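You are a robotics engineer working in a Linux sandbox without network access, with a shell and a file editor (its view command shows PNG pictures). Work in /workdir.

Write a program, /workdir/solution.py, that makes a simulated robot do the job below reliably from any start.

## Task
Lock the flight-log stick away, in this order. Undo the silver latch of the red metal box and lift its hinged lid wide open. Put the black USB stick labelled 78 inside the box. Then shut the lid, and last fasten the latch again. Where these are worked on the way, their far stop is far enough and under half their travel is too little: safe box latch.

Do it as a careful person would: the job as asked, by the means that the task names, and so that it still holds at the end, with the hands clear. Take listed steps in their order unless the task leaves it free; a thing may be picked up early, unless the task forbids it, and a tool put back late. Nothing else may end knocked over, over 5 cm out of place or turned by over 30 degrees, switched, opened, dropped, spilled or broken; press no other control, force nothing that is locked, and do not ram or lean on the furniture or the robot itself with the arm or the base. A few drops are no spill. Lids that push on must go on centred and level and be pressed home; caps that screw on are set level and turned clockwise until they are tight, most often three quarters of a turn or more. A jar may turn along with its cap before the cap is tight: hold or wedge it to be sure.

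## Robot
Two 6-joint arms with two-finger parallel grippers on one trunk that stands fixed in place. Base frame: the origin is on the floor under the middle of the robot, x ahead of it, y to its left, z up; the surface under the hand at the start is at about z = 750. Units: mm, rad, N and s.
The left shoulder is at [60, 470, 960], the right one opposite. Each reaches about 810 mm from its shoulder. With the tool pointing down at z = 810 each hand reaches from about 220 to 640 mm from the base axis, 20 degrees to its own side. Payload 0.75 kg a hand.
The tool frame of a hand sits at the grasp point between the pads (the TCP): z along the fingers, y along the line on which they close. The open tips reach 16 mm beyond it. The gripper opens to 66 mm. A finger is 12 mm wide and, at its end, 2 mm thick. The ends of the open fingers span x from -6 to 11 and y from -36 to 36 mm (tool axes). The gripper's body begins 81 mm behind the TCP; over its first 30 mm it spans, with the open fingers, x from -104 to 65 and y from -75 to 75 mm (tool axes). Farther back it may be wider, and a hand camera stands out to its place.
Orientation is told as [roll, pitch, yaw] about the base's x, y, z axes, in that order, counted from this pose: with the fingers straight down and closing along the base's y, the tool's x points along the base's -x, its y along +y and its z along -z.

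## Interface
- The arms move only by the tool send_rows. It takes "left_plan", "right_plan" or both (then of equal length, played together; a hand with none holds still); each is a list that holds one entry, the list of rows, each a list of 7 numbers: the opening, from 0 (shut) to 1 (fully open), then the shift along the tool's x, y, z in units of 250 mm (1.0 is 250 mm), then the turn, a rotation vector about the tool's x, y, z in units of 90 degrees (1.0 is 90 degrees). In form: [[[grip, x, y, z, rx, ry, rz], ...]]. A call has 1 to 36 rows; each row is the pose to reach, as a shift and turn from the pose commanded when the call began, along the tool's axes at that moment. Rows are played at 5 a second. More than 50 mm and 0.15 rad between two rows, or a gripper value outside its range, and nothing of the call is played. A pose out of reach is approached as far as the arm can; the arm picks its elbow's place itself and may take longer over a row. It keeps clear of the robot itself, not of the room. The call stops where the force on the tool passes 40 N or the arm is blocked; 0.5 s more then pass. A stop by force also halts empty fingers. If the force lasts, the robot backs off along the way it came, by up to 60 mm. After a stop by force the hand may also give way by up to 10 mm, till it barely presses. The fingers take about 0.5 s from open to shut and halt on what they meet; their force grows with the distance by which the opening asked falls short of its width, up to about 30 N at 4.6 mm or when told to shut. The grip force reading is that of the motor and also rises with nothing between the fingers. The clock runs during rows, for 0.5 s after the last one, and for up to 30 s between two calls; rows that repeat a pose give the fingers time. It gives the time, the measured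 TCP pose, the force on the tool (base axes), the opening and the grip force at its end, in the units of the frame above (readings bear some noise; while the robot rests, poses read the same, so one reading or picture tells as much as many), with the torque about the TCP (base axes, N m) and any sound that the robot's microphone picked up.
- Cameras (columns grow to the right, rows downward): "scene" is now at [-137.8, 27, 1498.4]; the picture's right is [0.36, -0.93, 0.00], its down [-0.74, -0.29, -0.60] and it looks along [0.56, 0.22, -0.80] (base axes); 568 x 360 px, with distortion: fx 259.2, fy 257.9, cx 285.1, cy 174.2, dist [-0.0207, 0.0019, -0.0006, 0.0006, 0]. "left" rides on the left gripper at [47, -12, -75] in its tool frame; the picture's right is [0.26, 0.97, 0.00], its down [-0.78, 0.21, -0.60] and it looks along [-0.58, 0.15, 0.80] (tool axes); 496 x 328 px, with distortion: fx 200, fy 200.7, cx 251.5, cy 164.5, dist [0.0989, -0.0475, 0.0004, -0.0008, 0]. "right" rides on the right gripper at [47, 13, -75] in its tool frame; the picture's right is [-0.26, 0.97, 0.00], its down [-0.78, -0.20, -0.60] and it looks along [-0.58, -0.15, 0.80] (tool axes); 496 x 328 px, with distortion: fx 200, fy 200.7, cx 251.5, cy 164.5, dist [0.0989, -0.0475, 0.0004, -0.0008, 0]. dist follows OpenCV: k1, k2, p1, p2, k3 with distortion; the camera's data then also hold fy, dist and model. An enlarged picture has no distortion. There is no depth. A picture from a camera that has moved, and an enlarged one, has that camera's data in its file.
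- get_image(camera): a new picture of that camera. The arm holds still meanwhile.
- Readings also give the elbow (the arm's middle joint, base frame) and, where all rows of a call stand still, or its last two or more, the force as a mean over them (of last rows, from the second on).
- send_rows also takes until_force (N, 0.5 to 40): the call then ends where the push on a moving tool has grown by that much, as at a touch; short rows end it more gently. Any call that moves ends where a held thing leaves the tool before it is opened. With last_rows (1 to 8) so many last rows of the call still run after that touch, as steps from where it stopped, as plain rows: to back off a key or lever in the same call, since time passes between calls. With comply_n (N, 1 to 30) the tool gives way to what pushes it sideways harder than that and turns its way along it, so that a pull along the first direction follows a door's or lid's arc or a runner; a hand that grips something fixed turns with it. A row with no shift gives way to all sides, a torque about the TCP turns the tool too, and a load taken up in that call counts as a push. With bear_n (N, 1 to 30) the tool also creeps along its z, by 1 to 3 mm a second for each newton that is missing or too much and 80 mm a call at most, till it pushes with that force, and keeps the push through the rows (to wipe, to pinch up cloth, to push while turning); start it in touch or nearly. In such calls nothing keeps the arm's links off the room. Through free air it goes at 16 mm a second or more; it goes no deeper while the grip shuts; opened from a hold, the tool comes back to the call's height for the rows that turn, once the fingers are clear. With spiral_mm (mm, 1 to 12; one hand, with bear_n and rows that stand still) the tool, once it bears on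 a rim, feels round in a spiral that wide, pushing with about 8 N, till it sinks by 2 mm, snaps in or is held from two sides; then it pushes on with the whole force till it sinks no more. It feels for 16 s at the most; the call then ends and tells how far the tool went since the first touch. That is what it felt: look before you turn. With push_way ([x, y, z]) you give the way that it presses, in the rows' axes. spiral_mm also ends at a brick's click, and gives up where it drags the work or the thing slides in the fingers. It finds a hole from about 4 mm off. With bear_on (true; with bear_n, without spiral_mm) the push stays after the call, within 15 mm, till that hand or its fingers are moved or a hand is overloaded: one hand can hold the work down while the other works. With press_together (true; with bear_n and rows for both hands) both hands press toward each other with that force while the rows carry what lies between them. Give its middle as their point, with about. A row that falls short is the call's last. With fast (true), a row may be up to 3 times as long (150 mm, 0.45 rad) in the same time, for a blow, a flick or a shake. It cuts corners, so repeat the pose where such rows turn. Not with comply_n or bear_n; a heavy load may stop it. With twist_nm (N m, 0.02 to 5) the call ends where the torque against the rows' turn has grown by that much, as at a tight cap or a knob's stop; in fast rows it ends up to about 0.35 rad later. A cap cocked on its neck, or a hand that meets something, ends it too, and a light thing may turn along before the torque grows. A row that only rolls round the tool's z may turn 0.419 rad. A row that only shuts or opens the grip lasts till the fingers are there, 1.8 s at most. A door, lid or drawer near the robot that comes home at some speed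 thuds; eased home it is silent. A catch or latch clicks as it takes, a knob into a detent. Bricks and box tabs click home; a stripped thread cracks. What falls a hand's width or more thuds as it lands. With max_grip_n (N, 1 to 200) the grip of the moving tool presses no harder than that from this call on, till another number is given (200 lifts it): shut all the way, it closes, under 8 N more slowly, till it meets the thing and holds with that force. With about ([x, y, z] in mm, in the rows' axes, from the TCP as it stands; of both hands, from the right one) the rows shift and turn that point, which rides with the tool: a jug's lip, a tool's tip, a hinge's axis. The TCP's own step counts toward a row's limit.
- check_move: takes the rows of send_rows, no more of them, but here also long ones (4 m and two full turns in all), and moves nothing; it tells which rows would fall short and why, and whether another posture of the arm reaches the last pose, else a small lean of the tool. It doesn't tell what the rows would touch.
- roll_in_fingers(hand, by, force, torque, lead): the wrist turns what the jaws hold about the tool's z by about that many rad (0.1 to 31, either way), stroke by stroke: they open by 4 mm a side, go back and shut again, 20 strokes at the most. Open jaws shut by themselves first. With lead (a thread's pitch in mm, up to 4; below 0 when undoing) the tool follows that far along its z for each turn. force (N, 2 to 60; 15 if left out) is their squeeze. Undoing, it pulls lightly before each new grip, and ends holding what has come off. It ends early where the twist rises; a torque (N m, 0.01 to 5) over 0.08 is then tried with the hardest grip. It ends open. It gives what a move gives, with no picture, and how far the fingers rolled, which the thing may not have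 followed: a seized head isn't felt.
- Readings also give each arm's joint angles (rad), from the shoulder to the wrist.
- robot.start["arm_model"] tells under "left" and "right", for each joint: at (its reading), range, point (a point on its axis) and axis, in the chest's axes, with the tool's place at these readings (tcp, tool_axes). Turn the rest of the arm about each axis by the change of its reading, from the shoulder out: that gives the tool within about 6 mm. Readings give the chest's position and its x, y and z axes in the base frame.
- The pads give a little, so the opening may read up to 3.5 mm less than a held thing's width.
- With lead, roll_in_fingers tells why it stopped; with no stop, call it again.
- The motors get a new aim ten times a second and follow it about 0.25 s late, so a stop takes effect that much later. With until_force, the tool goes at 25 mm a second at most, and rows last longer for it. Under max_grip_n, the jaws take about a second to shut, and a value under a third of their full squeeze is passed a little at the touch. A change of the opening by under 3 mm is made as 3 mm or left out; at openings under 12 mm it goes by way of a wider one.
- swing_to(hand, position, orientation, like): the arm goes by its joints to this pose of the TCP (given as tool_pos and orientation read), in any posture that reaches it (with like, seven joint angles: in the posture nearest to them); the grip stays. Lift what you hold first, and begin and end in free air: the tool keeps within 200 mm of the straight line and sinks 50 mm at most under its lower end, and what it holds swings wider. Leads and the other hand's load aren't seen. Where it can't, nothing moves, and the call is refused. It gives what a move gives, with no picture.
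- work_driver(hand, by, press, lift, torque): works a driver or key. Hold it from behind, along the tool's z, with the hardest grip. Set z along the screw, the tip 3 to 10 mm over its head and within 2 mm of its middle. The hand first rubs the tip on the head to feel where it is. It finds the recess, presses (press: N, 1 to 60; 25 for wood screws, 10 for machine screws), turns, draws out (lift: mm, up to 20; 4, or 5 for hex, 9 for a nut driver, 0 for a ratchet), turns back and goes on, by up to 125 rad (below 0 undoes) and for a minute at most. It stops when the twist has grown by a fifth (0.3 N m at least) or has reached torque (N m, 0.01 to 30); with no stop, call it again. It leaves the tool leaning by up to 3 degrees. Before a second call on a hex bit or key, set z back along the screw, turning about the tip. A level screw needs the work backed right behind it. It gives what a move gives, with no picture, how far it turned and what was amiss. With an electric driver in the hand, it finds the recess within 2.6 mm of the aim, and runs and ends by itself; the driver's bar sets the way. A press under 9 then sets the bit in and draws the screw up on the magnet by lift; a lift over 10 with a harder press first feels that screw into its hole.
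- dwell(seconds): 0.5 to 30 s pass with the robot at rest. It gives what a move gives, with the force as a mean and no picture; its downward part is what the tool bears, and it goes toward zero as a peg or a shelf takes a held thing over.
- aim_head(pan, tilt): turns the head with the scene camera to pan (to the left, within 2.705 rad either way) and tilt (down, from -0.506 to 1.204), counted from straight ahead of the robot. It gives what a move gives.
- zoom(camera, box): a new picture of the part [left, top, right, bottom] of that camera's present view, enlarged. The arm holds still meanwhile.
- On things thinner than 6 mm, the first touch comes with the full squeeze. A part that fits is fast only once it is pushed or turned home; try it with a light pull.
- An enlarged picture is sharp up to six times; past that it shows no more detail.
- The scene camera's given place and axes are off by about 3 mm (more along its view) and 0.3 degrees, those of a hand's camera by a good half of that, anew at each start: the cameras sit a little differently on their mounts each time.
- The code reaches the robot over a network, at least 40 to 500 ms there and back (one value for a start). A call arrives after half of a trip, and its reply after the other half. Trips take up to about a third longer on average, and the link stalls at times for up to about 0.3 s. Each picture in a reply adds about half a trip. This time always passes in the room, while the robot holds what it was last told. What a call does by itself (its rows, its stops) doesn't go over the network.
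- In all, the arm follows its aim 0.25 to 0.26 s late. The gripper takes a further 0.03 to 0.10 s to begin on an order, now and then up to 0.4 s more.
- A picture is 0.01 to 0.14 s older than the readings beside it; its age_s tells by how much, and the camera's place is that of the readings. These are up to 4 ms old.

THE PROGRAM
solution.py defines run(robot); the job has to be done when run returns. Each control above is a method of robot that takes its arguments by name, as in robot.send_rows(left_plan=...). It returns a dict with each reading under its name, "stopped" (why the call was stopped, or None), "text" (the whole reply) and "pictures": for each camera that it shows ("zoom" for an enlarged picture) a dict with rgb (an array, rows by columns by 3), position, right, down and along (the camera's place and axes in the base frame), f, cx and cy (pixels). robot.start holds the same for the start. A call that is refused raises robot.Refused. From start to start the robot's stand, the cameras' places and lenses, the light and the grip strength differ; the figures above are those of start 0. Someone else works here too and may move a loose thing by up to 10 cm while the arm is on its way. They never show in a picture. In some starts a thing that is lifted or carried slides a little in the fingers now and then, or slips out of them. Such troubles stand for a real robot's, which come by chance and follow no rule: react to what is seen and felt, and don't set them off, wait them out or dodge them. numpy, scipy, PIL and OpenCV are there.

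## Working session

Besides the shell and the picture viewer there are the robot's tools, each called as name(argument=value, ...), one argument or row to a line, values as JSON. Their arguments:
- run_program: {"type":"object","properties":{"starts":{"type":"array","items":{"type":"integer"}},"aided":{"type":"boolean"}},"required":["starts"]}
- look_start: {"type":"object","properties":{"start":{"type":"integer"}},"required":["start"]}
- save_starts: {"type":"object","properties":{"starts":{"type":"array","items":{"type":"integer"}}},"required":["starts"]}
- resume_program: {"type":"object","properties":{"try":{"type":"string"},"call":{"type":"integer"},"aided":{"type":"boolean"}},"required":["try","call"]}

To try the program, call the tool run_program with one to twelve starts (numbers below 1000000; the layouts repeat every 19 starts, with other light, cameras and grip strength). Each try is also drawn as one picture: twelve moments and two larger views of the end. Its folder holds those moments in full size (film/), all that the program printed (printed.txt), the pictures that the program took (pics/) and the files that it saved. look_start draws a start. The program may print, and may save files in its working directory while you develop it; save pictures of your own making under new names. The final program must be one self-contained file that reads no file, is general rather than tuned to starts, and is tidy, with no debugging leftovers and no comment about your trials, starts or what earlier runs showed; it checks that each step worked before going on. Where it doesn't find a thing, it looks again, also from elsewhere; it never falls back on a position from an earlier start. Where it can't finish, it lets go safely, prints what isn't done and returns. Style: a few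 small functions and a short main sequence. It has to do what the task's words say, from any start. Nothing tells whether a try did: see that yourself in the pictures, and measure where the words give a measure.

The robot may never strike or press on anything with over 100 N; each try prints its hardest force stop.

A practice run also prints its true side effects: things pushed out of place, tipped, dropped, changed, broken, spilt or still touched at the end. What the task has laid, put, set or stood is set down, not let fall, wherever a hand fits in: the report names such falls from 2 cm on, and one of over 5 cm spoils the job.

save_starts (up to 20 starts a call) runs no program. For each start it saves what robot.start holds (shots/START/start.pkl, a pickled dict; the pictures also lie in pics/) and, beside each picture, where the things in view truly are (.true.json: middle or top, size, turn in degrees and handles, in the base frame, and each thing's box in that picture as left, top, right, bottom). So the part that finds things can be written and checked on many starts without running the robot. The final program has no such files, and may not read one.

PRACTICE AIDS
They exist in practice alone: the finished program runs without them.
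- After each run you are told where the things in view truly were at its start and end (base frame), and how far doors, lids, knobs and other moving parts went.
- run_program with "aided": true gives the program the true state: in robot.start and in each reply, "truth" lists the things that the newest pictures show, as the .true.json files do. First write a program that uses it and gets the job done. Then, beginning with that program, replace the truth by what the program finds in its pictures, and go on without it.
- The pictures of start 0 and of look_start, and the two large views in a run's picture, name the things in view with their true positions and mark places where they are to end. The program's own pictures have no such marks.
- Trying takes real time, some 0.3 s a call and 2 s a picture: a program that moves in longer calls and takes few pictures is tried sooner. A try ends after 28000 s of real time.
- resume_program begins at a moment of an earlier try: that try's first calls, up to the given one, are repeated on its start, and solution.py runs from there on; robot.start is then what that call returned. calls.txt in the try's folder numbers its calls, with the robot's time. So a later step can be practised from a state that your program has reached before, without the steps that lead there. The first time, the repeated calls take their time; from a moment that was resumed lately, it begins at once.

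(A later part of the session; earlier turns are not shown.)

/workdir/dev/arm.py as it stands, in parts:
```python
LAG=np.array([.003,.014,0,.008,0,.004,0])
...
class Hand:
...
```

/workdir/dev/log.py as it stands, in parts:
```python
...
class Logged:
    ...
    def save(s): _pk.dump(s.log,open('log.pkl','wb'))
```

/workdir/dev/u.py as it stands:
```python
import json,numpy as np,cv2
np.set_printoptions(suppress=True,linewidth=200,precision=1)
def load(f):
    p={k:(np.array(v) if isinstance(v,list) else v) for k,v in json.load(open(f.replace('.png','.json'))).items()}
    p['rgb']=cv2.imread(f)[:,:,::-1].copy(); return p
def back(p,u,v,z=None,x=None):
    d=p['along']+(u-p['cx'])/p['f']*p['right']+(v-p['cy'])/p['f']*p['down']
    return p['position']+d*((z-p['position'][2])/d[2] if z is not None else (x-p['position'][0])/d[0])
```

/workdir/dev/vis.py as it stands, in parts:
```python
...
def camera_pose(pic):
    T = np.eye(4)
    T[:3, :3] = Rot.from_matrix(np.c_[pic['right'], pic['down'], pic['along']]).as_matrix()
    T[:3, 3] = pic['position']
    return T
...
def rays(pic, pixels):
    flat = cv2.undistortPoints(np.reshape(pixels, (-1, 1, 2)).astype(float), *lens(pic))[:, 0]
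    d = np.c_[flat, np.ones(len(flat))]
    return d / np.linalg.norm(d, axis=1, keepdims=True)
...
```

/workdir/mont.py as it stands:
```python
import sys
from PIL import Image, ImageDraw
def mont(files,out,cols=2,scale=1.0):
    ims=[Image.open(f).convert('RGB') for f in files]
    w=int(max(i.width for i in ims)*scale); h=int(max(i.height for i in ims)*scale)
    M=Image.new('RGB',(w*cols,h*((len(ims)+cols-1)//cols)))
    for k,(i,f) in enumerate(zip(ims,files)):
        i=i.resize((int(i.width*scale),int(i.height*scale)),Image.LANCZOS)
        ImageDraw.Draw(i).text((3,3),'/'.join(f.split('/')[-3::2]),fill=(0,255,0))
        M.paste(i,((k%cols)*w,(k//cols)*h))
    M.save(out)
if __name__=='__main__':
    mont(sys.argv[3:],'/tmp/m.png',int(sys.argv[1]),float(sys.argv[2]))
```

run_program(
  starts=[0,1,2,3,4,5],
  aided=true,
)

```text
start 0: the program ran to its end; ended at 46 s after 39 calls; force stops 1, the hardest at 40 N; side effects: heavy drone was pushed out of place; picture: runs/006_start0/film.png
truly, at the start (base frame, mm): safe box latch middle [277.0, 80.0, 861.0], turned to 0.0 degrees (shut 0.0, open 90.0); safe box lid middle [368.0, 170.0, 853.0], turned to -0.0 degrees (shut 0.0, open 100.0); usb stick middle [594.0, -155.0, 758.0], turned -4.0 degrees; battery safe box middle [359.0, 170.0, 802.0], turned -90.0 degrees; propeller nut middle [409.0, -53.0, 907.0], turned -90.0 degrees; aisle side heavy motor middle [409.0, -53.0, 860.0], turned to -0.0 degrees (shut 0.0, open 360.0); aisle side propeller middle [601.0, -540.0, 870.0], turned -90.0 degrees; aisle side small motor middle [607.0, -556.0, 857.0], turned to 0.0 degrees (shut 0.0, open 360.0)
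truly, at the end (base frame, mm): safe box latch middle [277.0, 80.0, 861.0], turned to 0.0 degrees (shut 0.0, open 90.0); safe box lid middle [368.0, 170.0, 853.0], turned to -0.0 degrees (shut 0.0, open 100.0); usb stick middle [594.0, -155.0, 758.0], turned -4.0 degrees; microfibre cloth middle [353.0, 598.0, 753.0], its own corners [[239.0, 694.0, 753.0], [254.0, 490.0, 753.0], [460.0, 505.0, 753.0], [444.0, 709.0, 754.0]], 100% lying open; aisle side propeller middle [601.0, -540.0, 870.0], turned -90.0 degrees; aisle side small motor middle [607.0, -556.0, 857.0], turned to 0.0 degrees (shut 0.0, open 360.0); battery safe box middle [359.0, 170.0, 802.0], turned -90.0 degrees
truly, parts that move: safe box latch turns from 0 (shut) to 90 (open) degrees: 0 at the start, 0 to 0 on the way, 0 at the end; safe box lid turns from 0 (shut) to 100 (open) degrees: -0 at the start, -0 to -0 on the way, -0 at the end; aisle side heavy motor turns from 0 (shut) to 360 (open) degrees: -0 at the start, -0 to -0 on the way, 0 at the end; aisle side small motor turns from 0 (shut) to 360 (open) degrees: 0 at the start, 0 to 0 on the way, 0 at the end; outer whip aerial turns from 0 (shut) to 75 (open) degrees: -0 at the start, -0 to -0 on the way, -0 at the end; inner whip aerial turns from 0 (shut) to 75 (open) degrees: -0 at the start, -0 to -0 on the way, -0 at the end; receiver power button slides from 0 (shut) to 1 (open) mm: -0 at the start, -0 to -0 on the way, -0 at the end; receiver search button slides from 0 (shut) to 1 (open) mm: -0 at the start, -0 to -0 on the way, -0 at the end
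row 4 (right hand): the force on the tool passed its limit at 40 N (the readings are from after the stop); the commanded pose is now the measured one
   STATE [('usb stick', [594.0, -155.0, 758.0], -4.0)]
r 32.8 [ 586.9 -208.8  901.1] err [ -7.1 -18.8  82.5] [ 1.2 -2.9  0.5] F [ 0.  1. -4.] M [ 0.15 -0.24 -0.16] w 46.0 0.1 stopped in row 4 (right hand): the arm was blocked; the commanded pose is now the measured one the right wrist leant on something, up to 15 N hardest press of base, trunk or arm so far: 33 N stops so far: 3, the hardest at 40 N stopped in row 4 (right hand): the arm was blocked; the commanded pose is now the measured one
   STATE [('usb stick', [594.0, -155.0, 758.0], -4.0)]
r 34.9 [ 595.5 -182.4  812.3] err [ 1.5 -4.9 15.3] [ 0.3 -1.  -0.2] F [-23.  -9.   3.] M [-0.04  0.23  0.1 ] w 46.0 0.2  hardest press of base, trunk or arm so far: 33 N stops so far: 3, the hardest at 40 N
r 35.8 [ 595.  -175.3  798.1] err [1.  2.2 1.1] [0.1 0.1 0.3] F [-27. -11.   3.] M [ 0.15 -0.25 -0.17] w 46.0 0.0  hardest press of base, trunk or arm so far: 33 N stops so far: 3, the hardest at 40 N
r 36.7 [ 590.3 -177.4  789.2] err [-3.7  0.1 -7.8] [-0.4  0.6 -0.1] F [24.  9. -6.] M [-0.14  0.27  0.18] w 46.0 0.2  hardest press of base, trunk or arm so far: 33 N stops so far: 3, the hardest at 40 N
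r 37.6 [ 593.5 -179.2  793. ] err [-0.5 -1.7 -4. ] [-0.1  0.5 -0. ] F [-3.  1. -8.] M [ 0.07 -0.29 -0.18] w 46.0 0.1  hardest press of base, trunk or arm so far: 33 N stops so far: 3, the hardest at 40 N
r 38.5 [ 594.8 -179.4  795.6] err [ 0.8 -1.9 -1.4] [-0.1  0.1 -0. ] F [29.  9. -7.] M [-0.18  0.28  0.21] w 46.0 0.1  hardest press of base, trunk or arm so far: 33 N stops so far: 3, the hardest at 40 N
r 39.4 [ 592.9 -175.3  797.3] err [-1.1  2.2  0.3] [ 0.1 -0.1  0.2] F [30. 10. -7.] M [-0.09  0.25  0.22] w 46.0 0.2  hardest press of base, trunk or arm so far: 33 N stops so far: 3, the hardest at 40 N
   STATE [('usb stick', [594.0, -155.0, 758.0], -4.0)]
r 41.6 [ 589.7 -235.8  899.5] err [-3.2 -0.4 -1.7] [ 0.5  0.5 -0.1] F [ -1.   2. -11.] M [-0.15  0.02 -0.12] w 46.0 0.0  hardest press of base, trunk or arm so far: 33 N stops so far: 3, the hardest at 40 N
r 45.7 [ 291.1 -397.9 1120.2] err [-8.9  2.1  0.2] [ 0.8 -2.4  0.2] F [ 2.  2. -8.] M [ 0.18 -0.26  0.03] w 46.0 0.0  hardest press of base, trunk or arm so far: 33 N stops so far: 3, the hardest at 40 N
   STATE [('usb stick', [594.0, -155.0, 758.0], -4.0), ('battery safe box', [359.0, 170.0, 802.0], -90.0)]

start 1: the program ran to its end; ended at 37 s after 29 calls; force stops 0; side effects: none; picture: runs/006_start1/film.png
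truly, at the start (base frame, mm): safe box latch middle [227.0, 130.0, 861.0], turned to 0.0 degrees (shut 0.0, open 90.0); safe box lid middle [318.0, 220.0, 853.0], turned to -0.0 degrees (shut 0.0, open 100.0); usb stick middle [544.0, -105.0, 758.0], turned -4.0 degrees; aisle side propeller middle [551.0, -490.0, 870.0], turned -90.0 degrees; aisle side small motor middle [557.0, -506.0, 857.0], turned to 0.0 degrees (shut 0.0, open 360.0); battery safe box middle [309.0, 220.0, 802.0], turned -90.0 degrees; propeller nut middle [359.0, -3.0, 907.0], turned -90.0 degrees
truly, at the end (base frame, mm): safe box latch middle [227.0, 130.0, 861.0], turned to 0.0 degrees (shut 0.0, open 90.0); safe box lid middle [318.0, 220.0, 853.0], turned to -0.0 degrees (shut 0.0, open 100.0); usb stick middle [544.0, -105.0, 758.0], turned -4.0 degrees; aisle side propeller middle [551.0, -490.0, 870.0], turned -90.0 degrees; aisle side small motor middle [557.0, -506.0, 857.0], turned to 0.0 degrees (shut 0.0, open 360.0); battery safe box middle [309.0, 220.0, 802.0], turned -90.0 degrees; microfibre cloth middle [303.0, 648.0, 753.0], its own corners [[189.0, 744.0, 753.0], [204.0, 540.0, 753.0], [410.0, 555.0, 753.0], [394.0, 759.0, 754.0]], 100% lying open; blue parts tray middle [495.0, 370.0, 759.0], turned -90.0 degrees; bench scale tare button middle [504.0, 625.0, 769.0], slid to -0.0 (shut 0.0, open 2.0); broken propeller middle [568.0, 503.0, 754.0], turned -70.0 degrees
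truly, parts that move: safe box latch turns from 0 (shut) to 90 (open) degrees: 0 at the start, 0 to 0 on the way, 0 at the end; safe box lid turns from 0 (shut) to 100 (open) degrees: -0 at the start, -0 to -0 on the way, -0 at the end; aisle side small motor turns from 0 (shut) to 360 (open) degrees: 0 at the start, 0 to 0 on the way, 0 at the end; aisle side heavy motor turns from 0 (shut) to 360 (open) degrees: -0 at the start, -0 to -0 on the way, 0 at the end; outer whip aerial turns from 0 (shut) to 75 (open) degrees: -0 at the start, -0 to -0 on the way, -0 at the end; inner whip aerial turns from 0 (shut) to 75 (open) degrees: -0 at the start, -0 to -0 on the way, -0 at the end; receiver power button slides from 0 (shut) to 1 (open) mm: -0 at the start, -0 to -0 on the way, -0 at the end; receiver search button slides from 0 (shut) to 1 (open) mm: -0 at the start, -0 to -0 on the way, -0 at the end
-0.09 -0.39  0.  ] w 66.1 0.2 
r 19.5 [ 212.7   20.7 1008.9] err [  2.7   0.7 -11.1] [-1.5 -0.2 -0.5] F [ -7. -24.  -9.] M [ 0.31 -0.15 -0.07] w 66.1 0.0 
look [ 2.2  3.6 -2.6] [-1.  -0.5 -0.7] 124 146
r 22.6 [ 292.4 -159.4 1020.1] err [2.4 0.6 0.1] [ 0.4  0.2 -0. ] F [10. 10.  1.] M [ 0.08 -0.31 -0.14] w 66.1 0.2 
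look [1.2 0.9 0.1] [-0.9  0.5  0.1] 104 137
r 25.6 [ 462.4 -182.3  944.3] err [-81.6   7.7  39.1] [0.5 0.8 0.2] F [12.  3.  3.] M [0.01 0.51 0.24] w 46.1 0.1 stopped in row 10 (right hand): the arm was blocked (hand on something outside); the commanded pose is now the measured one the right wrist leant on something, up to 13 N stops so far: 1 stopped in row 10 (right hand): the arm was blocked (hand on something outside); the commanded pose is now the measured one
   STATE [('usb stick', [544.0, -105.0, 758.0], -4.0)]
r 27.2 [ 485.1 -174.4  927.1] err [-58.9 -14.4  73.8] [ 0.7 -0.3  0.2] F [17.  7. -2.] M [ 0.07 -0.29 -0.15] w 46.1 0.1 stopped in row 4 (right hand): the arm was blocked; the commanded pose is now the measured one the right wrist leant on something, up to 27 N stops so far: 2 stopped in row 4 (right hand): the arm was blocked; the commanded pose is now the measured one
   STATE [('usb stick', [544.0, -105.0, 758.0], -4.0)]
r 28.8 [ 495.4 -168.5  917.8] err [-48.6 -28.5  99.2] [ 0.9 -1.2  0.1] F [12.  5. -1.] M [-0.07  0.01  0.05] w 46.1 0.0 stopped in row 4 (right hand): the arm was blocked; the commanded pose is now the measured one the right wrist leant on something, up to 22 N stops so far: 3 stopped in row 4 (right hand): the arm was blocked; the commanded pose is now the measured one
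   STATE [('usb stick', [544.0, -105.0, 758.0], -4.0)]
r 30.6 [ 502.8 -164.8  900.4] err [-41.2 -37.3 103.4] [ 0.9 -1.2 -0. ] F [18.  8. -4.] M [-0.13 -0.18 -0.03] w 46.1 0.1 stopped in row 3 (right hand): the arm was blocked; the commanded pose is now the measured one the right wrist leant on something, up to 22 N stops so far: 4 stopped in row 3 (right hand): the arm was blocked; the commanded pose is now the measured one
   STATE [('usb stick', [544.0, -105.0, 758.0], -4.0)]
r 32.8 [ 499.  -229.4 1013.4] err [-1.6 -3.  10. ] [ 0.6 -0.5 -0.2] F [ 0.  0. -8.] M [ 0.11 -0.24 -0.14] w 46.1 0.0  stops so far: 4
r 36.9 [ 294.6 -401.2 1122.4] err [-5.4 -1.2  2.4] [ 0.5 -1.1  0.4] F [ 2.  1. -7.] M [ 0.17 -0.28  0.04] w 46.1 0.0  stops so far: 4
   STATE [('usb stick', [544.0, -105.0, 758.0], -4.0), ('battery safe box', [309.0, 220.0, 802.0], -90.0)]

start 2: the program ran to its end; ended at 36 s after 31 calls; force stops 2, the hardest at 40 N; side effects: heavy drone was pushed out of place; heavy drone is still touched; picture: runs/006_start2/film.png
truly, at the start (base frame, mm): safe box latch middle [227.0, 80.0, 861.0], turned to 0.0 degrees (shut 0.0, open 90.0); safe box lid middle [318.0, 170.0, 853.0], turned to -0.0 degrees (shut 0.0, open 100.0); usb stick middle [544.0, -155.0, 758.0], turned -4.0 degrees; battery safe box middle [309.0, 170.0, 802.0], turned -90.0 degrees; propeller nut middle [359.0, -53.0, 907.0], turned -90.0 degrees; aisle side propeller middle [551.0, -540.0, 870.0], turned -90.0 degrees; aisle side small motor middle [557.0, -556.0, 857.0], turned to 0.0 degrees (shut 0.0, open 360.0); blue parts tray middle [495.0, 320.0, 759.0], turned -90.0 degrees; yellow parts tray middle [495.0, 180.0, 759.0], turned -90.0 degrees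; aisle side heavy motor middle [359.0, -53.0, 860.0], turned to -0.0 degrees (shut 0.0, open 360.0)
truly, at the end (base frame, mm): safe box latch middle [227.0, 80.0, 861.0], turned to 0.0 degrees (shut 0.0, open 90.0); safe box lid middle [318.0, 170.0, 853.0], turned to -0.0 degrees (shut 0.0, open 100.0); usb stick middle [544.0, -155.0, 758.0], turned -4.0 degrees; receiver power button middle [674.0, -325.0, 825.0], slid to -0.0 (shut 0.0, open 1.0); receiver search button middle [670.0, -325.0, 811.0], slid to -0.0 (shut 0.0, open 1.0); receiver band button middle [666.0, -325.0, 798.0], slid to -0.0 (shut 0.0, open 1.0); inner whip aerial middle [698.0, -306.0, 875.0], turned to -0.0 degrees (shut 0.0, open 75.0); receiver channel button middle [662.0, -325.0, 784.0], slid to -0.0 (shut 0.0, open 1.0); video receiver middle [677.0, -264.0, 793.0], turned -93.0 degrees; outer whip aerial middle [702.0, -230.0, 877.0], turned to -0.0 degrees (shut 0.0, open 75.0); receiver record button middle [658.0, -325.0, 771.0], slid to -0.0 (shut 0.0, open 1.0); phone middle [658.0, -411.0, 828.0], turned -97.0 degrees; propeller nut middle [414.0, -45.0, 911.0], turned -86.0 degrees; aisle side heavy motor middle [414.0, -45.0, 864.0], turned to 0.0 degrees (shut 0.0, open 360.0); marker sheet middle [648.0, -372.0, 753.0], its own corners [[620.0, -192.0, 753.0], [488.0, -458.0, 753.0], [676.0, -551.0, 753.0], [801.0, -286.0, 753.0]], 100% lying open; aisle side propeller middle [551.0, -540.0, 870.0], turned -90.0 degrees
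truly, parts that move: safe box latch turns from 0 (shut) to 90 (open) degrees: 0 at the start, 0 to 0 on the way, 0 at the end; safe box lid turns from 0 (shut) to 100 (open) degrees: -0 at the start, -0 to -0 on the way, -0 at the end; aisle side small motor turns from 0 (shut) to 360 (open) degrees: 0 at the start, 0 to 0 on the way, 0 at the end; aisle side heavy motor turns from 0 (shut) to 360 (open) degrees: -0 at the start, -0 to -0 on the way, 0 at the end; inner whip aerial turns from 0 (shut) to 75 (open) degrees: -0 at the start, -0 to -0 on the way, -0 at the end; outer whip aerial turns from 0 (shut) to 75 (open) degrees: -0 at the start, -0 to -0 on the way, -0 at the end; receiver power button slides from 0 (shut) to 1 (open) mm: -0 at the start, -0 to -0 on the way, -0 at the end; receiver search button slides from 0 (shut) to 1 (open) mm: -0 at the start, -0 to -0 on the way, -0 at the end
s now the measured one
   STATE [('usb stick', [544.0, -155.0, 758.0], -4.0)]
r 27.2 [ 515.4 -216.9  952.2] err [-28.6  -6.9  99. ] [ 2.7 -5.5  0.5] F [8. 4. 4.] M [0.05 0.08 0.01] w 46.0 0.1 stopped in row 4 (right hand): the arm was blocked (hand on something outside); the commanded pose is now the measured one the right wrist leant on something, up to 42 N hardest press of base, trunk or arm so far: 40 N stops so far: 2 stopped in row 4 (right hand): the arm was blocked (hand on something outside); the commanded pose is now the measured one
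   STATE [('usb stick', [544.0, -155.0, 758.0], -4.0)]
r 28.7 [ 524.1 -210.   909.3] err [-19.9 -20.   90.7] [ 1.8 -3.7  0.2] F [13.  4. -6.] M [ 0.17 -0.13 -0.13] w 46.0 0.2 stopped in row 4 (right hand): the force on the tool passed its limit at 40 N (the readings are from after the stop); the commanded pose is now the measured one the right wrist leant on something, up to 39 N hardest press of base, trunk or arm so far: 40 N stops so far: 3, the hardest at 40 N stopped in row 4 (right hand): the force on the tool passed its limit at 40 N (the readings are from after the stop); the commanded pose is now the measured one
   STATE [('usb stick', [544.0, -155.0, 758.0], -4.0)]
r 30.9 [ 542.  -182.   845.1] err [-2.  -4.5 48.2] [ 1.1 -3.2 -0.3] F [-18.  -8.   2.] M [-0.05  0.26  0.24] w 46.0 0.1  hardest press of base, trunk or arm so far: 40 N stops so far: 3, the hardest at 40 N
r 31.9 [ 543.5 -178.1  795.5] err [-0.5 -0.6 -1.4] [ 0.1  0.1 -0.1] F [-18.  -8.   4.] M [-0.12  0.05  0.06] w 46.0 0.0  hardest press of base, trunk or arm so far: 40 N stops so far: 3, the hardest at 40 N
   STATE [('usb stick', [544.0, -155.0, 758.0], -4.0)]
r 34.1 [ 543.4 -238.1  887.9] err [ -0.2   0.1 -11.5] [0.1 1.4 0.2] F [ 3.  1. -9.] M [ 0.11 -0.32 -0.22] w 46.0 0.2  hardest press of base, trunk or arm so far: 40 N stops so far: 3, the hardest at 40 N
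r 35.9 [ 482.5 -279.   911.8] err [ 182.5  121.  -208.2] [ 19.6 -13.   65.5] F [-19.  -5.  -4.] M [ 0.09 -0.42 -0.15] w 46.0 0.0 stopped in row 6 (right hand): the force on the tool passed its limit at 40 N (the readings are from after the stop); the commanded pose is now the measured one hardest press of base, trunk or arm so far: 40 N stops so far: 4, the hardest at 40 N stopped in row 6 (right hand): the force on the tool passed its limit at 40 N (the readings are from after the stop); the commanded pose is now the measured one
   STATE [('usb stick', [544.0, -155.0, 758.0], -4.0)]

start 3: the program ran to its end; ended at 30 s after 29 calls; force stops 1, the hardest at 40 N; side effects: heavy drone was pushed out of place; radio was pushed out of place; heavy drone is still touched; picture: runs/006_start3/film.png
truly, at the start (base frame, mm): safe box latch middle [277.0, 80.0, 861.0], turned to 0.0 degrees (shut 0.0, open 90.0); safe box lid middle [368.0, 170.0, 853.0], turned to -0.0 degrees (shut 0.0, open 100.0); usb stick middle [594.0, -155.0, 758.0], turned -4.0 degrees; battery safe box middle [359.0, 170.0, 802.0], turned -90.0 degrees; propeller nut middle [409.0, -53.0, 907.0], turned -90.0 degrees; aisle side propeller middle [601.0, -540.0, 870.0], turned -90.0 degrees; aisle side small motor middle [607.0, -556.0, 857.0], turned to 0.0 degrees (shut 0.0, open 360.0)
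truly, at the end (base frame, mm): safe box latch middle [277.0, 80.0, 861.0], turned to 0.0 degrees (shut 0.0, open 90.0); safe box lid middle [368.0, 170.0, 853.0], turned to -0.0 degrees (shut 0.0, open 100.0); usb stick middle [594.0, -155.0, 758.0], turned -4.0 degrees; inner whip aerial middle [725.0, -315.0, 875.0], turned to -0.0 degrees (shut 0.0, open 75.0); outer whip aerial middle [728.0, -239.0, 877.0], turned to -0.0 degrees (shut 0.0, open 75.0); receiver power button middle [702.0, -335.0, 825.0], slid to -0.0 (shut 0.0, open 1.0); receiver search button middle [698.0, -335.0, 811.0], slid to -0.0 (shut 0.0, open 1.0); receiver band button middle [694.0, -334.0, 798.0], slid to -0.0 (shut 0.0, open 1.0); video receiver middle [703.0, -273.0, 793.0], turned -92.0 degrees; aisle side heavy motor middle [475.0, -137.0, 865.0], turned to 0.0 degrees (shut 0.0, open 360.0); receiver channel button middle [689.0, -334.0, 784.0], slid to -0.0 (shut 0.0, open 1.0); phone middle [688.0, -421.0, 828.0], turned -96.0 degrees; receiver record button middle [685.0, -334.0, 771.0], slid to -0.0 (shut 0.0, open 1.0); marker sheet middle [677.0, -381.0, 753.0], its own corners [[646.0, -202.0, 753.0], [519.0, -470.0, 753.0], [708.0, -560.0, 753.0], [835.0, -292.0, 753.0]], 100% lying open; aisle side propeller middle [601.0, -540.0, 870.0], turned -90.0 degrees; aisle side small motor middle [607.0, -556.0, 857.0], turned to 0.0 degrees (shut 0.0, open 360.0)
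truly, parts that move: safe box latch turns from 0 (shut) to 90 (open) degrees: 0 at the start, 0 to 0 on the way, 0 at the end; safe box lid turns from 0 (shut) to 100 (open) degrees: -0 at the start, -0 to -0 on the way, -0 at the end; aisle side small motor turns from 0 (shut) to 360 (open) degrees: 0 at the start, 0 to 0 on the way, 0 at the end; aisle side heavy motor turns from 0 (shut) to 360 (open) degrees: -0 at the start, -0 to -0 on the way, 0 at the end; outer whip aerial turns from 0 (shut) to 75 (open) degrees: -0 at the start, -0 to -0 on the way, -0 at the end; inner whip aerial turns from 0 (shut) to 75 (open) degrees: -0 at the start, -0 to -0 on the way, -0 at the end; receiver power button slides from 0 (shut) to 1 (open) mm: -0 at the start, -0 to -0 on the way, -0 at the end; receiver search button slides from 0 (shut) to 1 (open) mm: -0 at the start, -0 to -0 on the way, -0 at the end
rr [-3.2 13.6 31. ] [ 1.5 -2.1  1.6] F [-34.  -5.   9.] M [0.42 0.49 0.24] w 46.1 0.0  the right wrist leant on something, up to 36 N hardest press of base, trunk or arm so far: 31 N
   STATE [('usb stick', [594.0, -155.0, 758.0], -4.0)]
r 24.9 [ 591.7 -222.7  923.6] err [ -2.3 -12.7  70.4] [ 1.4 -2.3  1. ] F [-10.  -3.   1.] M [0.03 0.12 0.06] w 46.1 0.0 stopped in row 4 (right hand): the arm was blocked; the commanded pose is now the measured one the right wrist leant on something, up to 36 N hardest press of base, trunk or arm so far: 34 N stops so far: 1 stopped in row 4 (right hand): the arm was blocked; the commanded pose is now the measured one
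   STATE [('usb stick', [594.0, -155.0, 758.0], -4.0)]
r 26.2 [ 596.7 -220.5  922. ] err [  2.7 -30.5 103.4] [ 1.6 -3.8  0.3] F [-2. -0.  0.] M [0.04 0.13 0.07] w 46.1 0.1 stopped in row 3 (right hand): the arm was blocked (hand on something outside); the commanded pose is now the measured one the right wrist leant on something, up to 30 N hardest press of base, trunk or arm so far: 34 N stops so far: 2 stopped in row 3 (right hand): the arm was blocked (hand on something outside); the commanded pose is now the measured one
   STATE [('usb stick', [594.0, -155.0, 758.0], -4.0)]
r 27.5 [ 596.5 -217.6  906. ] err [  2.5 -40.1 109.1] [ 1.3 -2.9  0.2] F [ 9.  3. -3.] M [-0.01  0.11  0.12] w 46.1 0.0 stopped in row 3 (right hand): the arm was blocked; the commanded pose is now the measured one the right wrist leant on something, up to 21 N hardest press of base, trunk or arm so far: 34 N stops so far: 3 stopped in row 3 (right hand): the arm was blocked; the commanded pose is now the measured one
   STATE [('usb stick', [594.0, -155.0, 758.0], -4.0)]
r 29.3 [ 587.  -282.   975.1] err [ -4.4  -2.1 -33.4] [-0.7  4.9 -0.8] F [  8.   6. -30.] M [0.24 1.09 0.26] w 46.1 0.0  hardest press of base, trunk or arm so far: 34 N stops so far: 3
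r 30.2 [ 582.8 -289.3  955.8] err [ 282.8  110.7 -164.2] [ 26.3 -19.5  83.8] F [-31.  -6. -16.] M [ 0.74 -0.32 -0.43] w 46.1 0.0 stopped in row 2 (right hand): the force on the tool passed its limit at 40 N (the readings are from after the stop); the commanded pose is now the measured one hardest press of base, trunk or arm so far: 34 N stops so far: 4, the hardest at 40 N stopped in row 2 (right hand): the force on the tool passed its limit at 40 N (the readings are from after the stop); the commanded pose is now the measured one
   STATE [('usb stick', [594.0, -155.0, 758.0], -4.0)]

start 4: the program ran to its end; ended at 43 s after 35 calls; force stops 1, the hardest at 40 N; side effects: heavy drone was pushed out of place; heavy drone is still touched; picture: runs/006_start4/film.png
truly, at the start (base frame, mm): safe box latch middle [227.0, 130.0, 861.0], turned to 0.0 degrees (shut 0.0, open 90.0); safe box lid middle [318.0, 220.0, 853.0], turned to -0.0 degrees (shut 0.0, open 100.0); usb stick middle [544.0, -105.0, 758.0], turned -4.0 degrees; aisle side propeller middle [551.0, -490.0, 870.0], turned -90.0 degrees; aisle side small motor middle [557.0, -506.0, 857.0], turned to 0.0 degrees (shut 0.0, open 360.0); battery safe box middle [309.0, 220.0, 802.0], turned -90.0 degrees
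truly, at the end (base frame, mm): safe box latch middle [227.0, 130.0, 861.0], turned to 0.0 degrees (shut 0.0, open 90.0); safe box lid middle [318.0, 220.0, 853.0], turned to -0.0 degrees (shut 0.0, open 100.0); usb stick middle [544.0, -105.0, 758.0], turned -4.0 degrees; inner whip aerial middle [662.0, -269.0, 875.0], turned to -0.0 degrees (shut 0.0, open 75.0); outer whip aerial middle [661.0, -192.0, 877.0], turned to -0.0 degrees (shut 0.0, open 75.0); receiver power button middle [640.0, -290.0, 825.0], slid to -0.0 (shut 0.0, open 1.0); receiver search button middle [636.0, -290.0, 811.0], slid to -0.0 (shut 0.0, open 1.0); receiver band button middle [631.0, -290.0, 798.0], slid to -0.0 (shut 0.0, open 1.0); video receiver middle [638.0, -228.0, 793.0], turned -89.0 degrees; receiver channel button middle [627.0, -290.0, 784.0], slid to -0.0 (shut 0.0, open 1.0); receiver record button middle [623.0, -290.0, 771.0], slid to -0.0 (shut 0.0, open 1.0); phone middle [630.0, -376.0, 828.0], turned -93.0 degrees; marker sheet middle [617.0, -337.0, 753.0], its own corners [[577.0, -160.0, 753.0], [463.0, -434.0, 753.0], [657.0, -515.0, 753.0], [771.0, -240.0, 753.0]], 100% lying open; aisle side heavy motor middle [408.0, -8.0, 864.0], turned to -0.0 degrees (shut 0.0, open 360.0); black jumper wire middle [706.0, -323.0, 754.0]; aisle side propeller middle [551.0, -490.0, 870.0], turned -90.0 degrees
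truly, parts that move: safe box latch turns from 0 (shut) to 90 (open) degrees: 0 at the start, 0 to 0 on the way, 0 at the end; safe box lid turns from 0 (shut) to 100 (open) degrees: -0 at the start, -0 to -0 on the way, -0 at the end; aisle side small motor turns from 0 (shut) to 360 (open) degrees: 0 at the start, 0 to 0 on the way, 0 at the end; aisle side heavy motor turns from 0 (shut) to 360 (open) degrees: -0 at the start, -0 to -0 on the way, -0 at the end; outer whip aerial turns from 0 (shut) to 75 (open) degrees: -0 at the start, -0 to -0 on the way, -0 at the end; inner whip aerial turns from 0 (shut) to 75 (open) degrees: -0 at the start, -0 to -0 on the way, -0 at the end; receiver power button slides from 0 (shut) to 1 (open) mm: -0 at the start, -0 to -0 on the way, -0 at the end; receiver search button slides from 0 (shut) to 1 (open) mm: -0 at the start, -0 to -0 on the way, -0 at the end
STATE [('usb stick', [544.0, -105.0, 758.0], -4.0)]
r 29.1 [ 510.3 -168.3  920.4] err [-33.7  -8.3  67.1] [ 0.3 -1.   1.4] F [ 7.  4. -4.] M [-0.05 -0.36 -0.1 ] w 45.8 0.0 stopped in row 4 (right hand): the arm was blocked; the commanded pose is now the measured one the right wrist leant on something, up to 32 N stops so far: 2 stopped in row 4 (right hand): the arm was blocked; the commanded pose is now the measured one
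   STATE [('usb stick', [544.0, -105.0, 758.0], -4.0)]
r 30.9 [ 515.2 -156.1  903.6] err [-28.8 -16.1  84.9] [ 0.9 -1.3  1.7] F [ 0.  0. -5.] M [ 0.   -0.38 -0.08] w 45.8 0.2 stopped in row 4 (right hand): the arm was blocked (hand on something outside); the commanded pose is now the measured one the right wrist leant on something, up to 35 N stops so far: 3 stopped in row 4 (right hand): the arm was blocked (hand on something outside); the commanded pose is now the measured one
   STATE [('usb stick', [544.0, -105.0, 758.0], -4.0)]
r 33.3 [ 545.3 -128.3  817. ] err [ 1.3 -0.8 20. ] [ 0.6 -1.2  0.1] F [-21. -10.   3.] M [-0.16  0.31  0.29] w 45.8 0.2  stops so far: 3
r 34.4 [ 546.  -127.   796.6] err [ 2.   0.5 -0.4] [ 0.2 -0.1 -0.5] F [-23. -12.   4.] M [ 0.1  -0.14 -0.12] w 45.8 0.1  stops so far: 3
r 35.3 [ 543.5 -128.1  793.6] err [-0.5 -0.6 -3.4] [-0.1  0.3 -0.2] F [15.  9. -3.] M [ 0.11 -0.29 -0.28] w 45.8 0.0  stops so far: 3
r 36.2 [ 541.9 -128.3  792.7] err [-2.1 -0.8 -4.3] [-0.2  0.4 -0. ] F [17.  9. -6.] M [ 0.14 -0.31 -0.23] w 45.8 0.0  stops so far: 3
r 37.1 [ 542.5 -127.3  794.8] err [-1.5  0.2 -2.2] [-0.2  0.2  0.4] F [ 7.  2. -8.] M [-0.15  0.19  0.19] w 45.8 0.0  stops so far: 3
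r 38.2 [ 544.6 -126.5  798. ] err [0.6 1.  1. ] [ 0.1 -0.3  0.2] F [11.  6. -7.] M [0.02 0.13 0.04] w 45.8 0.1  stops so far: 3
   STATE [('usb stick', [544.0, -105.0, 758.0], -4.0)]
r 40.6 [ 542.  -187.9  903. ] err [-2.3 -1.1  1.2] [ 0.2  0.2 -0.6] F [22.  9. -3.] M [ 0.12 -0.26 -0.22] w 45.8 0.0  stops so far: 3
r 42.2 [ 492.8 -229.6  913.2] err [ 192.8  170.4 -206.8] [ 20.1 -15.3  71.3] F [-18.  -7.  -2.] M [-0.12  0.05  0.05] w 45.8 0.1 stopped in row 5 (right hand): the force on the tool passed its limit at 40 N (the readings are from after the stop); the commanded pose is now the measured one stops so far: 4, the hardest at 40 N stopped in row 5 (right hand): the force on the tool passed its limit at 40 N (the readings are from after the stop); the commanded pose is now the measured one
   STATE [('usb stick', [544.0, -105.0, 758.0], -4.0)]

start 5: the program ran to its end; ended at 45 s after 31 calls; force stops 1, the hardest at 40 N; side effects: heavy drone was pushed out of place; heavy drone is still touched; picture: runs/006_start5/film.png
truly, at the start (base frame, mm): safe box latch middle [227.0, 80.0, 861.0], turned to 0.0 degrees (shut 0.0, open 90.0); safe box lid middle [318.0, 170.0, 853.0], turned to -0.0 degrees (shut 0.0, open 100.0); usb stick middle [544.0, -155.0, 758.0], turned -4.0 degrees; battery safe box middle [309.0, 170.0, 802.0], turned -90.0 degrees; aisle side propeller middle [551.0, -540.0, 870.0], turned -90.0 degrees; propeller nut middle [359.0, -53.0, 907.0], turned -90.0 degrees; aisle side small motor middle [557.0, -556.0, 857.0], turned to 0.0 degrees (shut 0.0, open 360.0); blue parts tray middle [495.0, 320.0, 759.0], turned -90.0 degrees; yellow parts tray middle [495.0, 180.0, 759.0], turned -90.0 degrees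; aisle side heavy motor middle [359.0, -53.0, 860.0], turned to -0.0 degrees (shut 0.0, open 360.0)
truly, at the end (base frame, mm): safe box latch middle [227.0, 80.0, 861.0], turned to 0.0 degrees (shut 0.0, open 90.0); safe box lid middle [318.0, 170.0, 853.0], turned to -0.0 degrees (shut 0.0, open 100.0); usb stick middle [544.0, -155.0, 758.0], turned -4.0 degrees; receiver power button middle [652.0, -335.0, 825.0], slid to -0.0 (shut 0.0, open 1.0); inner whip aerial middle [675.0, -315.0, 875.0], turned to -0.0 degrees (shut 0.0, open 75.0); receiver search button middle [648.0, -335.0, 811.0], slid to -0.0 (shut 0.0, open 1.0); outer whip aerial middle [677.0, -239.0, 877.0], turned to -0.0 degrees (shut 0.0, open 75.0); receiver band button middle [644.0, -334.0, 798.0], slid to -0.0 (shut 0.0, open 1.0); video receiver middle [653.0, -273.0, 793.0], turned -92.0 degrees; receiver channel button middle [639.0, -334.0, 784.0], slid to -0.0 (shut 0.0, open 1.0); receiver record button middle [635.0, -334.0, 771.0], slid to -0.0 (shut 0.0, open 1.0); phone middle [638.0, -421.0, 828.0], turned -96.0 degrees; marker sheet middle [627.0, -381.0, 753.0], its own corners [[595.0, -202.0, 753.0], [468.0, -471.0, 753.0], [658.0, -560.0, 753.0], [785.0, -292.0, 753.0]], 100% lying open; propeller nut middle [416.0, -48.0, 911.0], turned -86.0 degrees; aisle side heavy motor middle [416.0, -48.0, 864.0], turned to 0.0 degrees (shut 0.0, open 360.0); aisle side propeller middle [551.0, -540.0, 870.0], turned -90.0 degrees
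truly, parts that move: safe box latch turns from 0 (shut) to 90 (open) degrees: 0 at the start, 0 to 0 on the way, 0 at the end; safe box lid turns from 0 (shut) to 100 (open) degrees: -0 at the start, -0 to -0 on the way, -0 at the end; aisle side small motor turns from 0 (shut) to 360 (open) degrees: 0 at the start, 0 to 0 on the way, 0 at the end; aisle side heavy motor turns from 0 (shut) to 360 (open) degrees: -0 at the start, -0 to -0 on the way, 0 at the end; inner whip aerial turns from 0 (shut) to 75 (open) degrees: -0 at the start, -0 to -0 on the way, -0 at the end; outer whip aerial turns from 0 (shut) to 75 (open) degrees: -0 at the start, -0 to -0 on the way, -0 at the end; receiver power button slides from 0 (shut) to 1 (open) mm: -0 at the start, -0 to -0 on the way, -0 at the end; receiver search button slides from 0 (shut) to 1 (open) mm: -0 at the start, -0 to -0 on the way, -0 at the end
n row 12 (right hand): the arm was blocked (hand on something outside); the commanded pose is now the measured one
   STATE [('usb stick', [544.0, -155.0, 758.0], -4.0)]
r 31.5 [ 522.5 -213.8  934.1] err [-21.5  -3.8  80.8] [ 1.8 -4.2  0.2] F [2. 1. 0.] M [0.07 0.2  0.02] w 46.0 0.0 stopped in row 4 (right hand): the arm was blocked; the commanded pose is now the measured one the right wrist leant on something, up to 48 N hardest press of base, trunk or arm so far: 34 N stops so far: 2 stopped in row 4 (right hand): the arm was blocked; the commanded pose is now the measured one
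   STATE [('usb stick', [544.0, -155.0, 758.0], -4.0)]
r 33.7 [ 528.4 -204.3  913.5] err [-15.6 -14.3  94.9] [ 1.7 -4.2  0.4] F [ 8.  2. -6.] M [ 0.11 -0.34 -0.22] w 46.0 0.1 stopped in row 4 (right hand): the arm was blocked; the commanded pose is now the measured one the right wrist leant on something, up to 40 N hardest press of base, trunk or arm so far: 34 N stops so far: 3 stopped in row 4 (right hand): the arm was blocked; the commanded pose is now the measured one
   STATE [('usb stick', [544.0, -155.0, 758.0], -4.0)]
r 36.8 [ 545.8 -178.4  817.6] err [ 1.8 -0.9 20.6] [ 0.5 -1.6  0.1] F [-16.  -7.   4.] M [-0.16  0.19  0.17] w 46.0 0.1  hardest press of base, trunk or arm so far: 34 N stops so far: 3
r 37.9 [ 545.2 -176.7  798.6] err [1.2 0.8 1.6] [ 0.2 -0.3  0. ] F [-18.  -7.   4.] M [ 0.08 -0.07 -0.05] w 46.0 0.0  hardest press of base, trunk or arm so far: 34 N stops so far: 3
r 38.9 [ 545.  -176.7  796.9] err [ 1.   0.8 -0.1] [ 0.  -0.  -0.3] F [ 2. -0.  5.] M [0.1  0.07 0.01] w 46.0 0.0  hardest press of base, trunk or arm so far: 34 N stops so far: 3
   STATE [('usb stick', [544.0, -155.0, 758.0], -4.0)]
r 42.0 [ 543.4 -239.6  890.8] err [ -1.2  -2.8 -10. ] [-0.1  1.4 -0.1] F [15.  6. -6.] M [ 0.06 -0.31 -0.21] w 46.0 0.0  hardest press of base, trunk or arm so far: 34 N stops so far: 3
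r 44.0 [ 485.8 -274.3  906.3] err [ 185.8  125.7 -213.7] [ 20.7 -13.2  68.2] F [-16.  -5.  -1.] M [-0.05  0.26  0.1 ] w 46.0 0.0 stopped in row 6 (right hand): the force on the tool passed its limit at 40 N (the readings are from after the stop); the commanded pose is now the measured one hardest press of base, trunk or arm so far: 34 N stops so far: 4, the hardest at 40 N stopped in row 6 (right hand): the force on the tool passed its limit at 40 N (the readings are from after the stop); the commanded pose is now the measured one
   STATE [('usb stick', [544.0, -155.0, 758.0], -4.0)]
```

```bash
cd /workdir; ls runs/006_start1/pics/*.png | tr '\n' ' '; python3 - <<'E'
from PIL import Image
import glob
fs=[sorted(glob.glob(f'runs/006_start{i}/pics/*scene.png'))[-2] for i in (1,0)]
M=Image.new('RGB',(1600,1100))
for k,f in enumerate(fs): M.paste(Image.open(f).crop((230,0,530,225)).resize((800,600),Image.BICUBIC),(k*800,0))
fs=sorted(glob.glob('runs/006_start1/pics/*right.png'))[-4:-1]
for k,f in enumerate(fs): M.paste(Image.open(f),(k*520,620))
M.crop((0,0,1600,950)).save('/tmp/m.png')
E
for i in 0 1 2 3 4 5; do grep look runs/006_start$i/printed.txt | tr '\n' ' '; echo; done; head -14 runs/006_start2/printed.txt | cut -c1-130
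```

```text
runs/006_start1/pics/000_left.png runs/006_start1/pics/000_right.png runs/006_start1/pics/000_scene.png runs/006_start1/pics/003_scene.png runs/006_start1/pics/004_zoom.png runs/006_start1/pics/006_left.png runs/006_start1/pics/009_left.png runs/006_start1/pics/011_left.png runs/006_start1/pics/016_right.png runs/006_start1/pics/019_right.png runs/006_start1/pics/021_right.png runs/006_start1/pics/023_right.png runs/006_start1/pics/026_right.png runs/006_start1/pics/027_zoom.png runs/006_start1/pics/029_right.png runs/006_start1/pics/030_scene.png runs/006_start1/pics/034_scene.png look [-2.1 -2.9  3.2] [-1.8  0.3  2.2] 206 311 look [-0.2 11.4  2.3] [ 2.5 -1.2  0.8] 134 165 look [3.6 3.2 2.5] [ 0.2 -3.1 -0.3] 103 192 
look [-1.8 -1.4  3.7] [-1.5  0.4  2.5] 202 304 look [ 2.2  3.6 -2.6] [-1.  -0.5 -0.7] 124 146 look [1.2 0.9 0.1] [-0.9  0.5  0.1] 104 137 
look [-1.4 -2.5  2.7] [ 0.  -3.8 -5. ] 226 347 look [ 1.9 -0.9  1.1] [-1.5 -1.3  0.8] 126 144 look [-1.6 -3.3  0.4] [-1.5  0.2  2. ] 107 140 
look [1.2 6.  0.4] [1.5 0.3 1.7] 196 300 look [ 3.  -1.5 -3.3] [-1.6 -0.3 -1.4] 138 158 look [ 4.2 -0.7  0.5] [-0.9  1.7  0.4] 106 137 
look [-0.2  3.3  0.1] [0.1 0.1 0.4] 204 325 look [-2.   9.4  5.3] [ 1.6 -2.7  2.3] 131 158 look [-1.3  0.7  2.5] [-1.3 -4.2  2.5] 100 140 
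look [-2.9 -0.3  4. ] [-1.2  0.1 -2.5] 213 322 look [0.5 2.8 0.7] [ 0.9  0.8 -1.5] 135 161 look [ 1.2 -0.6  4.3] [ 0.8  0.6 -1.8] 105 141 
r 2.6 [ 298.1 -401.5 1118.9] err [-1.9 -1.5 -1.1] [-0.2  0.  -0. ] F [ 2. -1.  9.] M [-0.08  0.41  0.03] w 66.0 0.0 
l 5.8 [ 224.6   79.  1002.3] err [ 2.6 -1.  -2.7] [ 0.7 -0.  -0.3] F [-6. 17. -5.] M [ 0.39  0.21 -0.04] w 66.0 0.3 
look [-1.4 -2.5  2.7] [ 0.  -3.8 -5. ] 226 347
l 7.6 [222.3  79.4 925.9] err [ 0.3 -0.6  0.9] [-0.1 -0.5 -0.1] F [ 0. -4.  7.] M [ 0.35  0.08 -0.1 ] w 66.0 0.0 
   STATE [('usb stick', [544.0, -155.0, 758.0], -4.0), ('battery safe box', [309.0, 170.0, 802.0], -90.0)]
l 8.9 [220.3  80.9 901.5] err [-1.7  0.9  1.5] [0.1 0.  0.4] F [ 1. -4.  6.] M [0.43 0.09 0.01] w 66.0 0.0 
l 9.7 [222.4  80.2 899.1] err [ 0.4  0.2 -0.9] [-0.2  0.2  0.2] F [-3.  4.  4.] M [ 0.43  0.12 -0.05] w 66.0 0.1 
   STATE [('usb stick', [544.0, -155.0, 758.0], -4.0), ('battery safe box', [309.0, 170.0, 802.0], -90.0)]
l 11.6 [222.8  79.1 998.8] err [ 0.8 -0.9 -6.2] [ 0.5  0.4 -0.2] F [  0.   1. -10.] M [-0.37 -0.01  0.  ] w 66.0 0.1 
l 15.5 [ 299.9  453.1 1114. ] err [-0.1  3.1 -6. ] [-1.8  0.1 -0.3] F [-11.  -2. -12.] M [-0.08 -0.41  0.03] w 66.0 0.1 
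r 19.4 [ 209.1  -30.  1015.7] err [-0.9  0.  -4.3] [-1.2 -0.2 -0.4] F [ -7. -20.  -8.] M [ 0.29 -0.23 -0.03] w 66.0 0.0 
look [ 1.9 -0.9  1.1] [-1.5 -1.3  0.8] 126 144
r 22.3 [ 293.  -207.7 1020.1] err [3.  2.3 0.1] [0.3 0.1 0.6] F [12. 10.  1.] M [ 0.07 -0.34 -0.15] w 66.0 0.1 
look [-1.6 -3.3  0.4] [-1.5  0.2  2. ] 107 140
```

View /tmp/m.png

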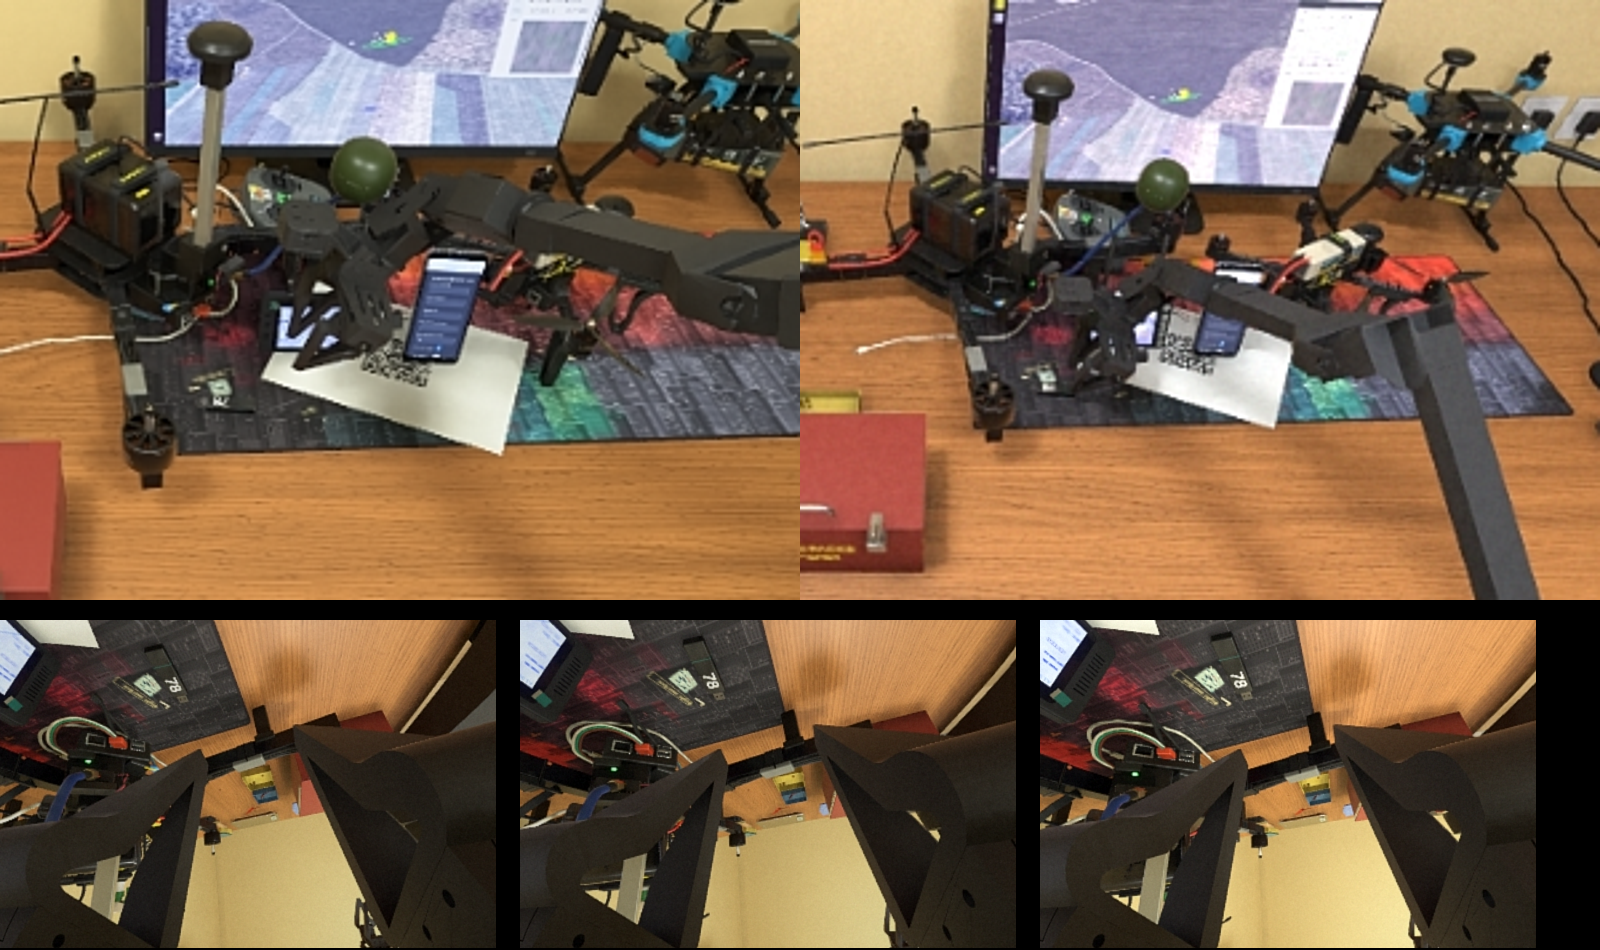

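```bash
cd /workdir
python3 - <<'E'
import sys,glob; sys.path.insert(0,'dev')
from u import *; from vis import *
import json
O=[];D=[]
for f in [f'shots/{i}/pics/000_{c}.png' for i in range(19) for c in ('scene','right')]+['runs/002_start0/pics/006_zoom.png']:
    p=load(f); i=int(f.split('/')[1]) if f[0]=='s' else 0
    off=np.array([370,170,850]) if i in(0,3,6) else np.array([320,220,850]) if i in (1,4,7,9,11,13) else np.array([320,170,850])
    a=cv2.GaussianBlur(p['rgb'].astype(np.float32),(0,0),1)+4
    r,g,b=a.transpose(2,0,1)
    m=((g>r*1.02)&(g>b*1.5)&(g<130)&(g>20)).astype(np.uint8)
    m=cv2.morphologyEx(m,cv2.MORPH_CLOSE,np.ones((5,5),np.uint8)); m=cv2.morphologyEx(m,cv2.MORPH_OPEN,np.ones((7,7),np.uint8))
    cs=cv2.findContours(m,0,1)[0]
    if not cs: continue
    c=max(cs,key=cv2.contourArea); (u,v),R=cv2.minEnclosingCircle(c)
    if cv2.contourArea(c)<0.6*np.pi*R*R or R<8: continue
    C=camera_pose(p); d=C[:3,:3]@rays(p,[u,v])[0]
    O.append(C[:3,3]-off); D.append(d); print(f,round(u),round(v),round(R,1),end=' | ')
O=np.array(O);D=np.array(D); w=np.ones(len(O))
for it in range(10):
    A=np.eye(3)-D[:,:,None]*D[:,None,:]; X=np.linalg.solve((A*w[:,None,None]).sum(0),np.einsum('nij,nj->i',A*w[:,None,None],O))
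    e=np.linalg.norm(np.einsum('nij,nj->ni',A,X-O),axis=1); w=1/(1+(e/8)**2)
print(); print(X,e)
E
python3 mont.py 2 1.6 shots/0/pics/000_right.png shots/12/pics/000_right.png runs/003_start0/pics/023_right.png shots/2/pics/000_right.png
```

```text
shots/3/pics/000_scene.png 385 60 8.5 | shots/7/pics/000_scene.png 486 146 12.0 | shots/8/pics/000_scene.png 384 134 10.1 | shots/10/pics/000_scene.png 406 130 10.5 | shots/11/pics/000_scene.png 536 158 15.2 | shots/13/pics/000_scene.png 455 77 12.1 | shots/14/pics/000_scene.png 360 123 8.9 | shots/15/pics/000_right.png 481 205 15.0 | shots/17/pics/000_scene.png 451 70 10.5 | 
[ 167.6 -425.3  226.9] [5.4 1.6 1.5 4.5 6.  3.5 5.5 3.1 2.1]
```

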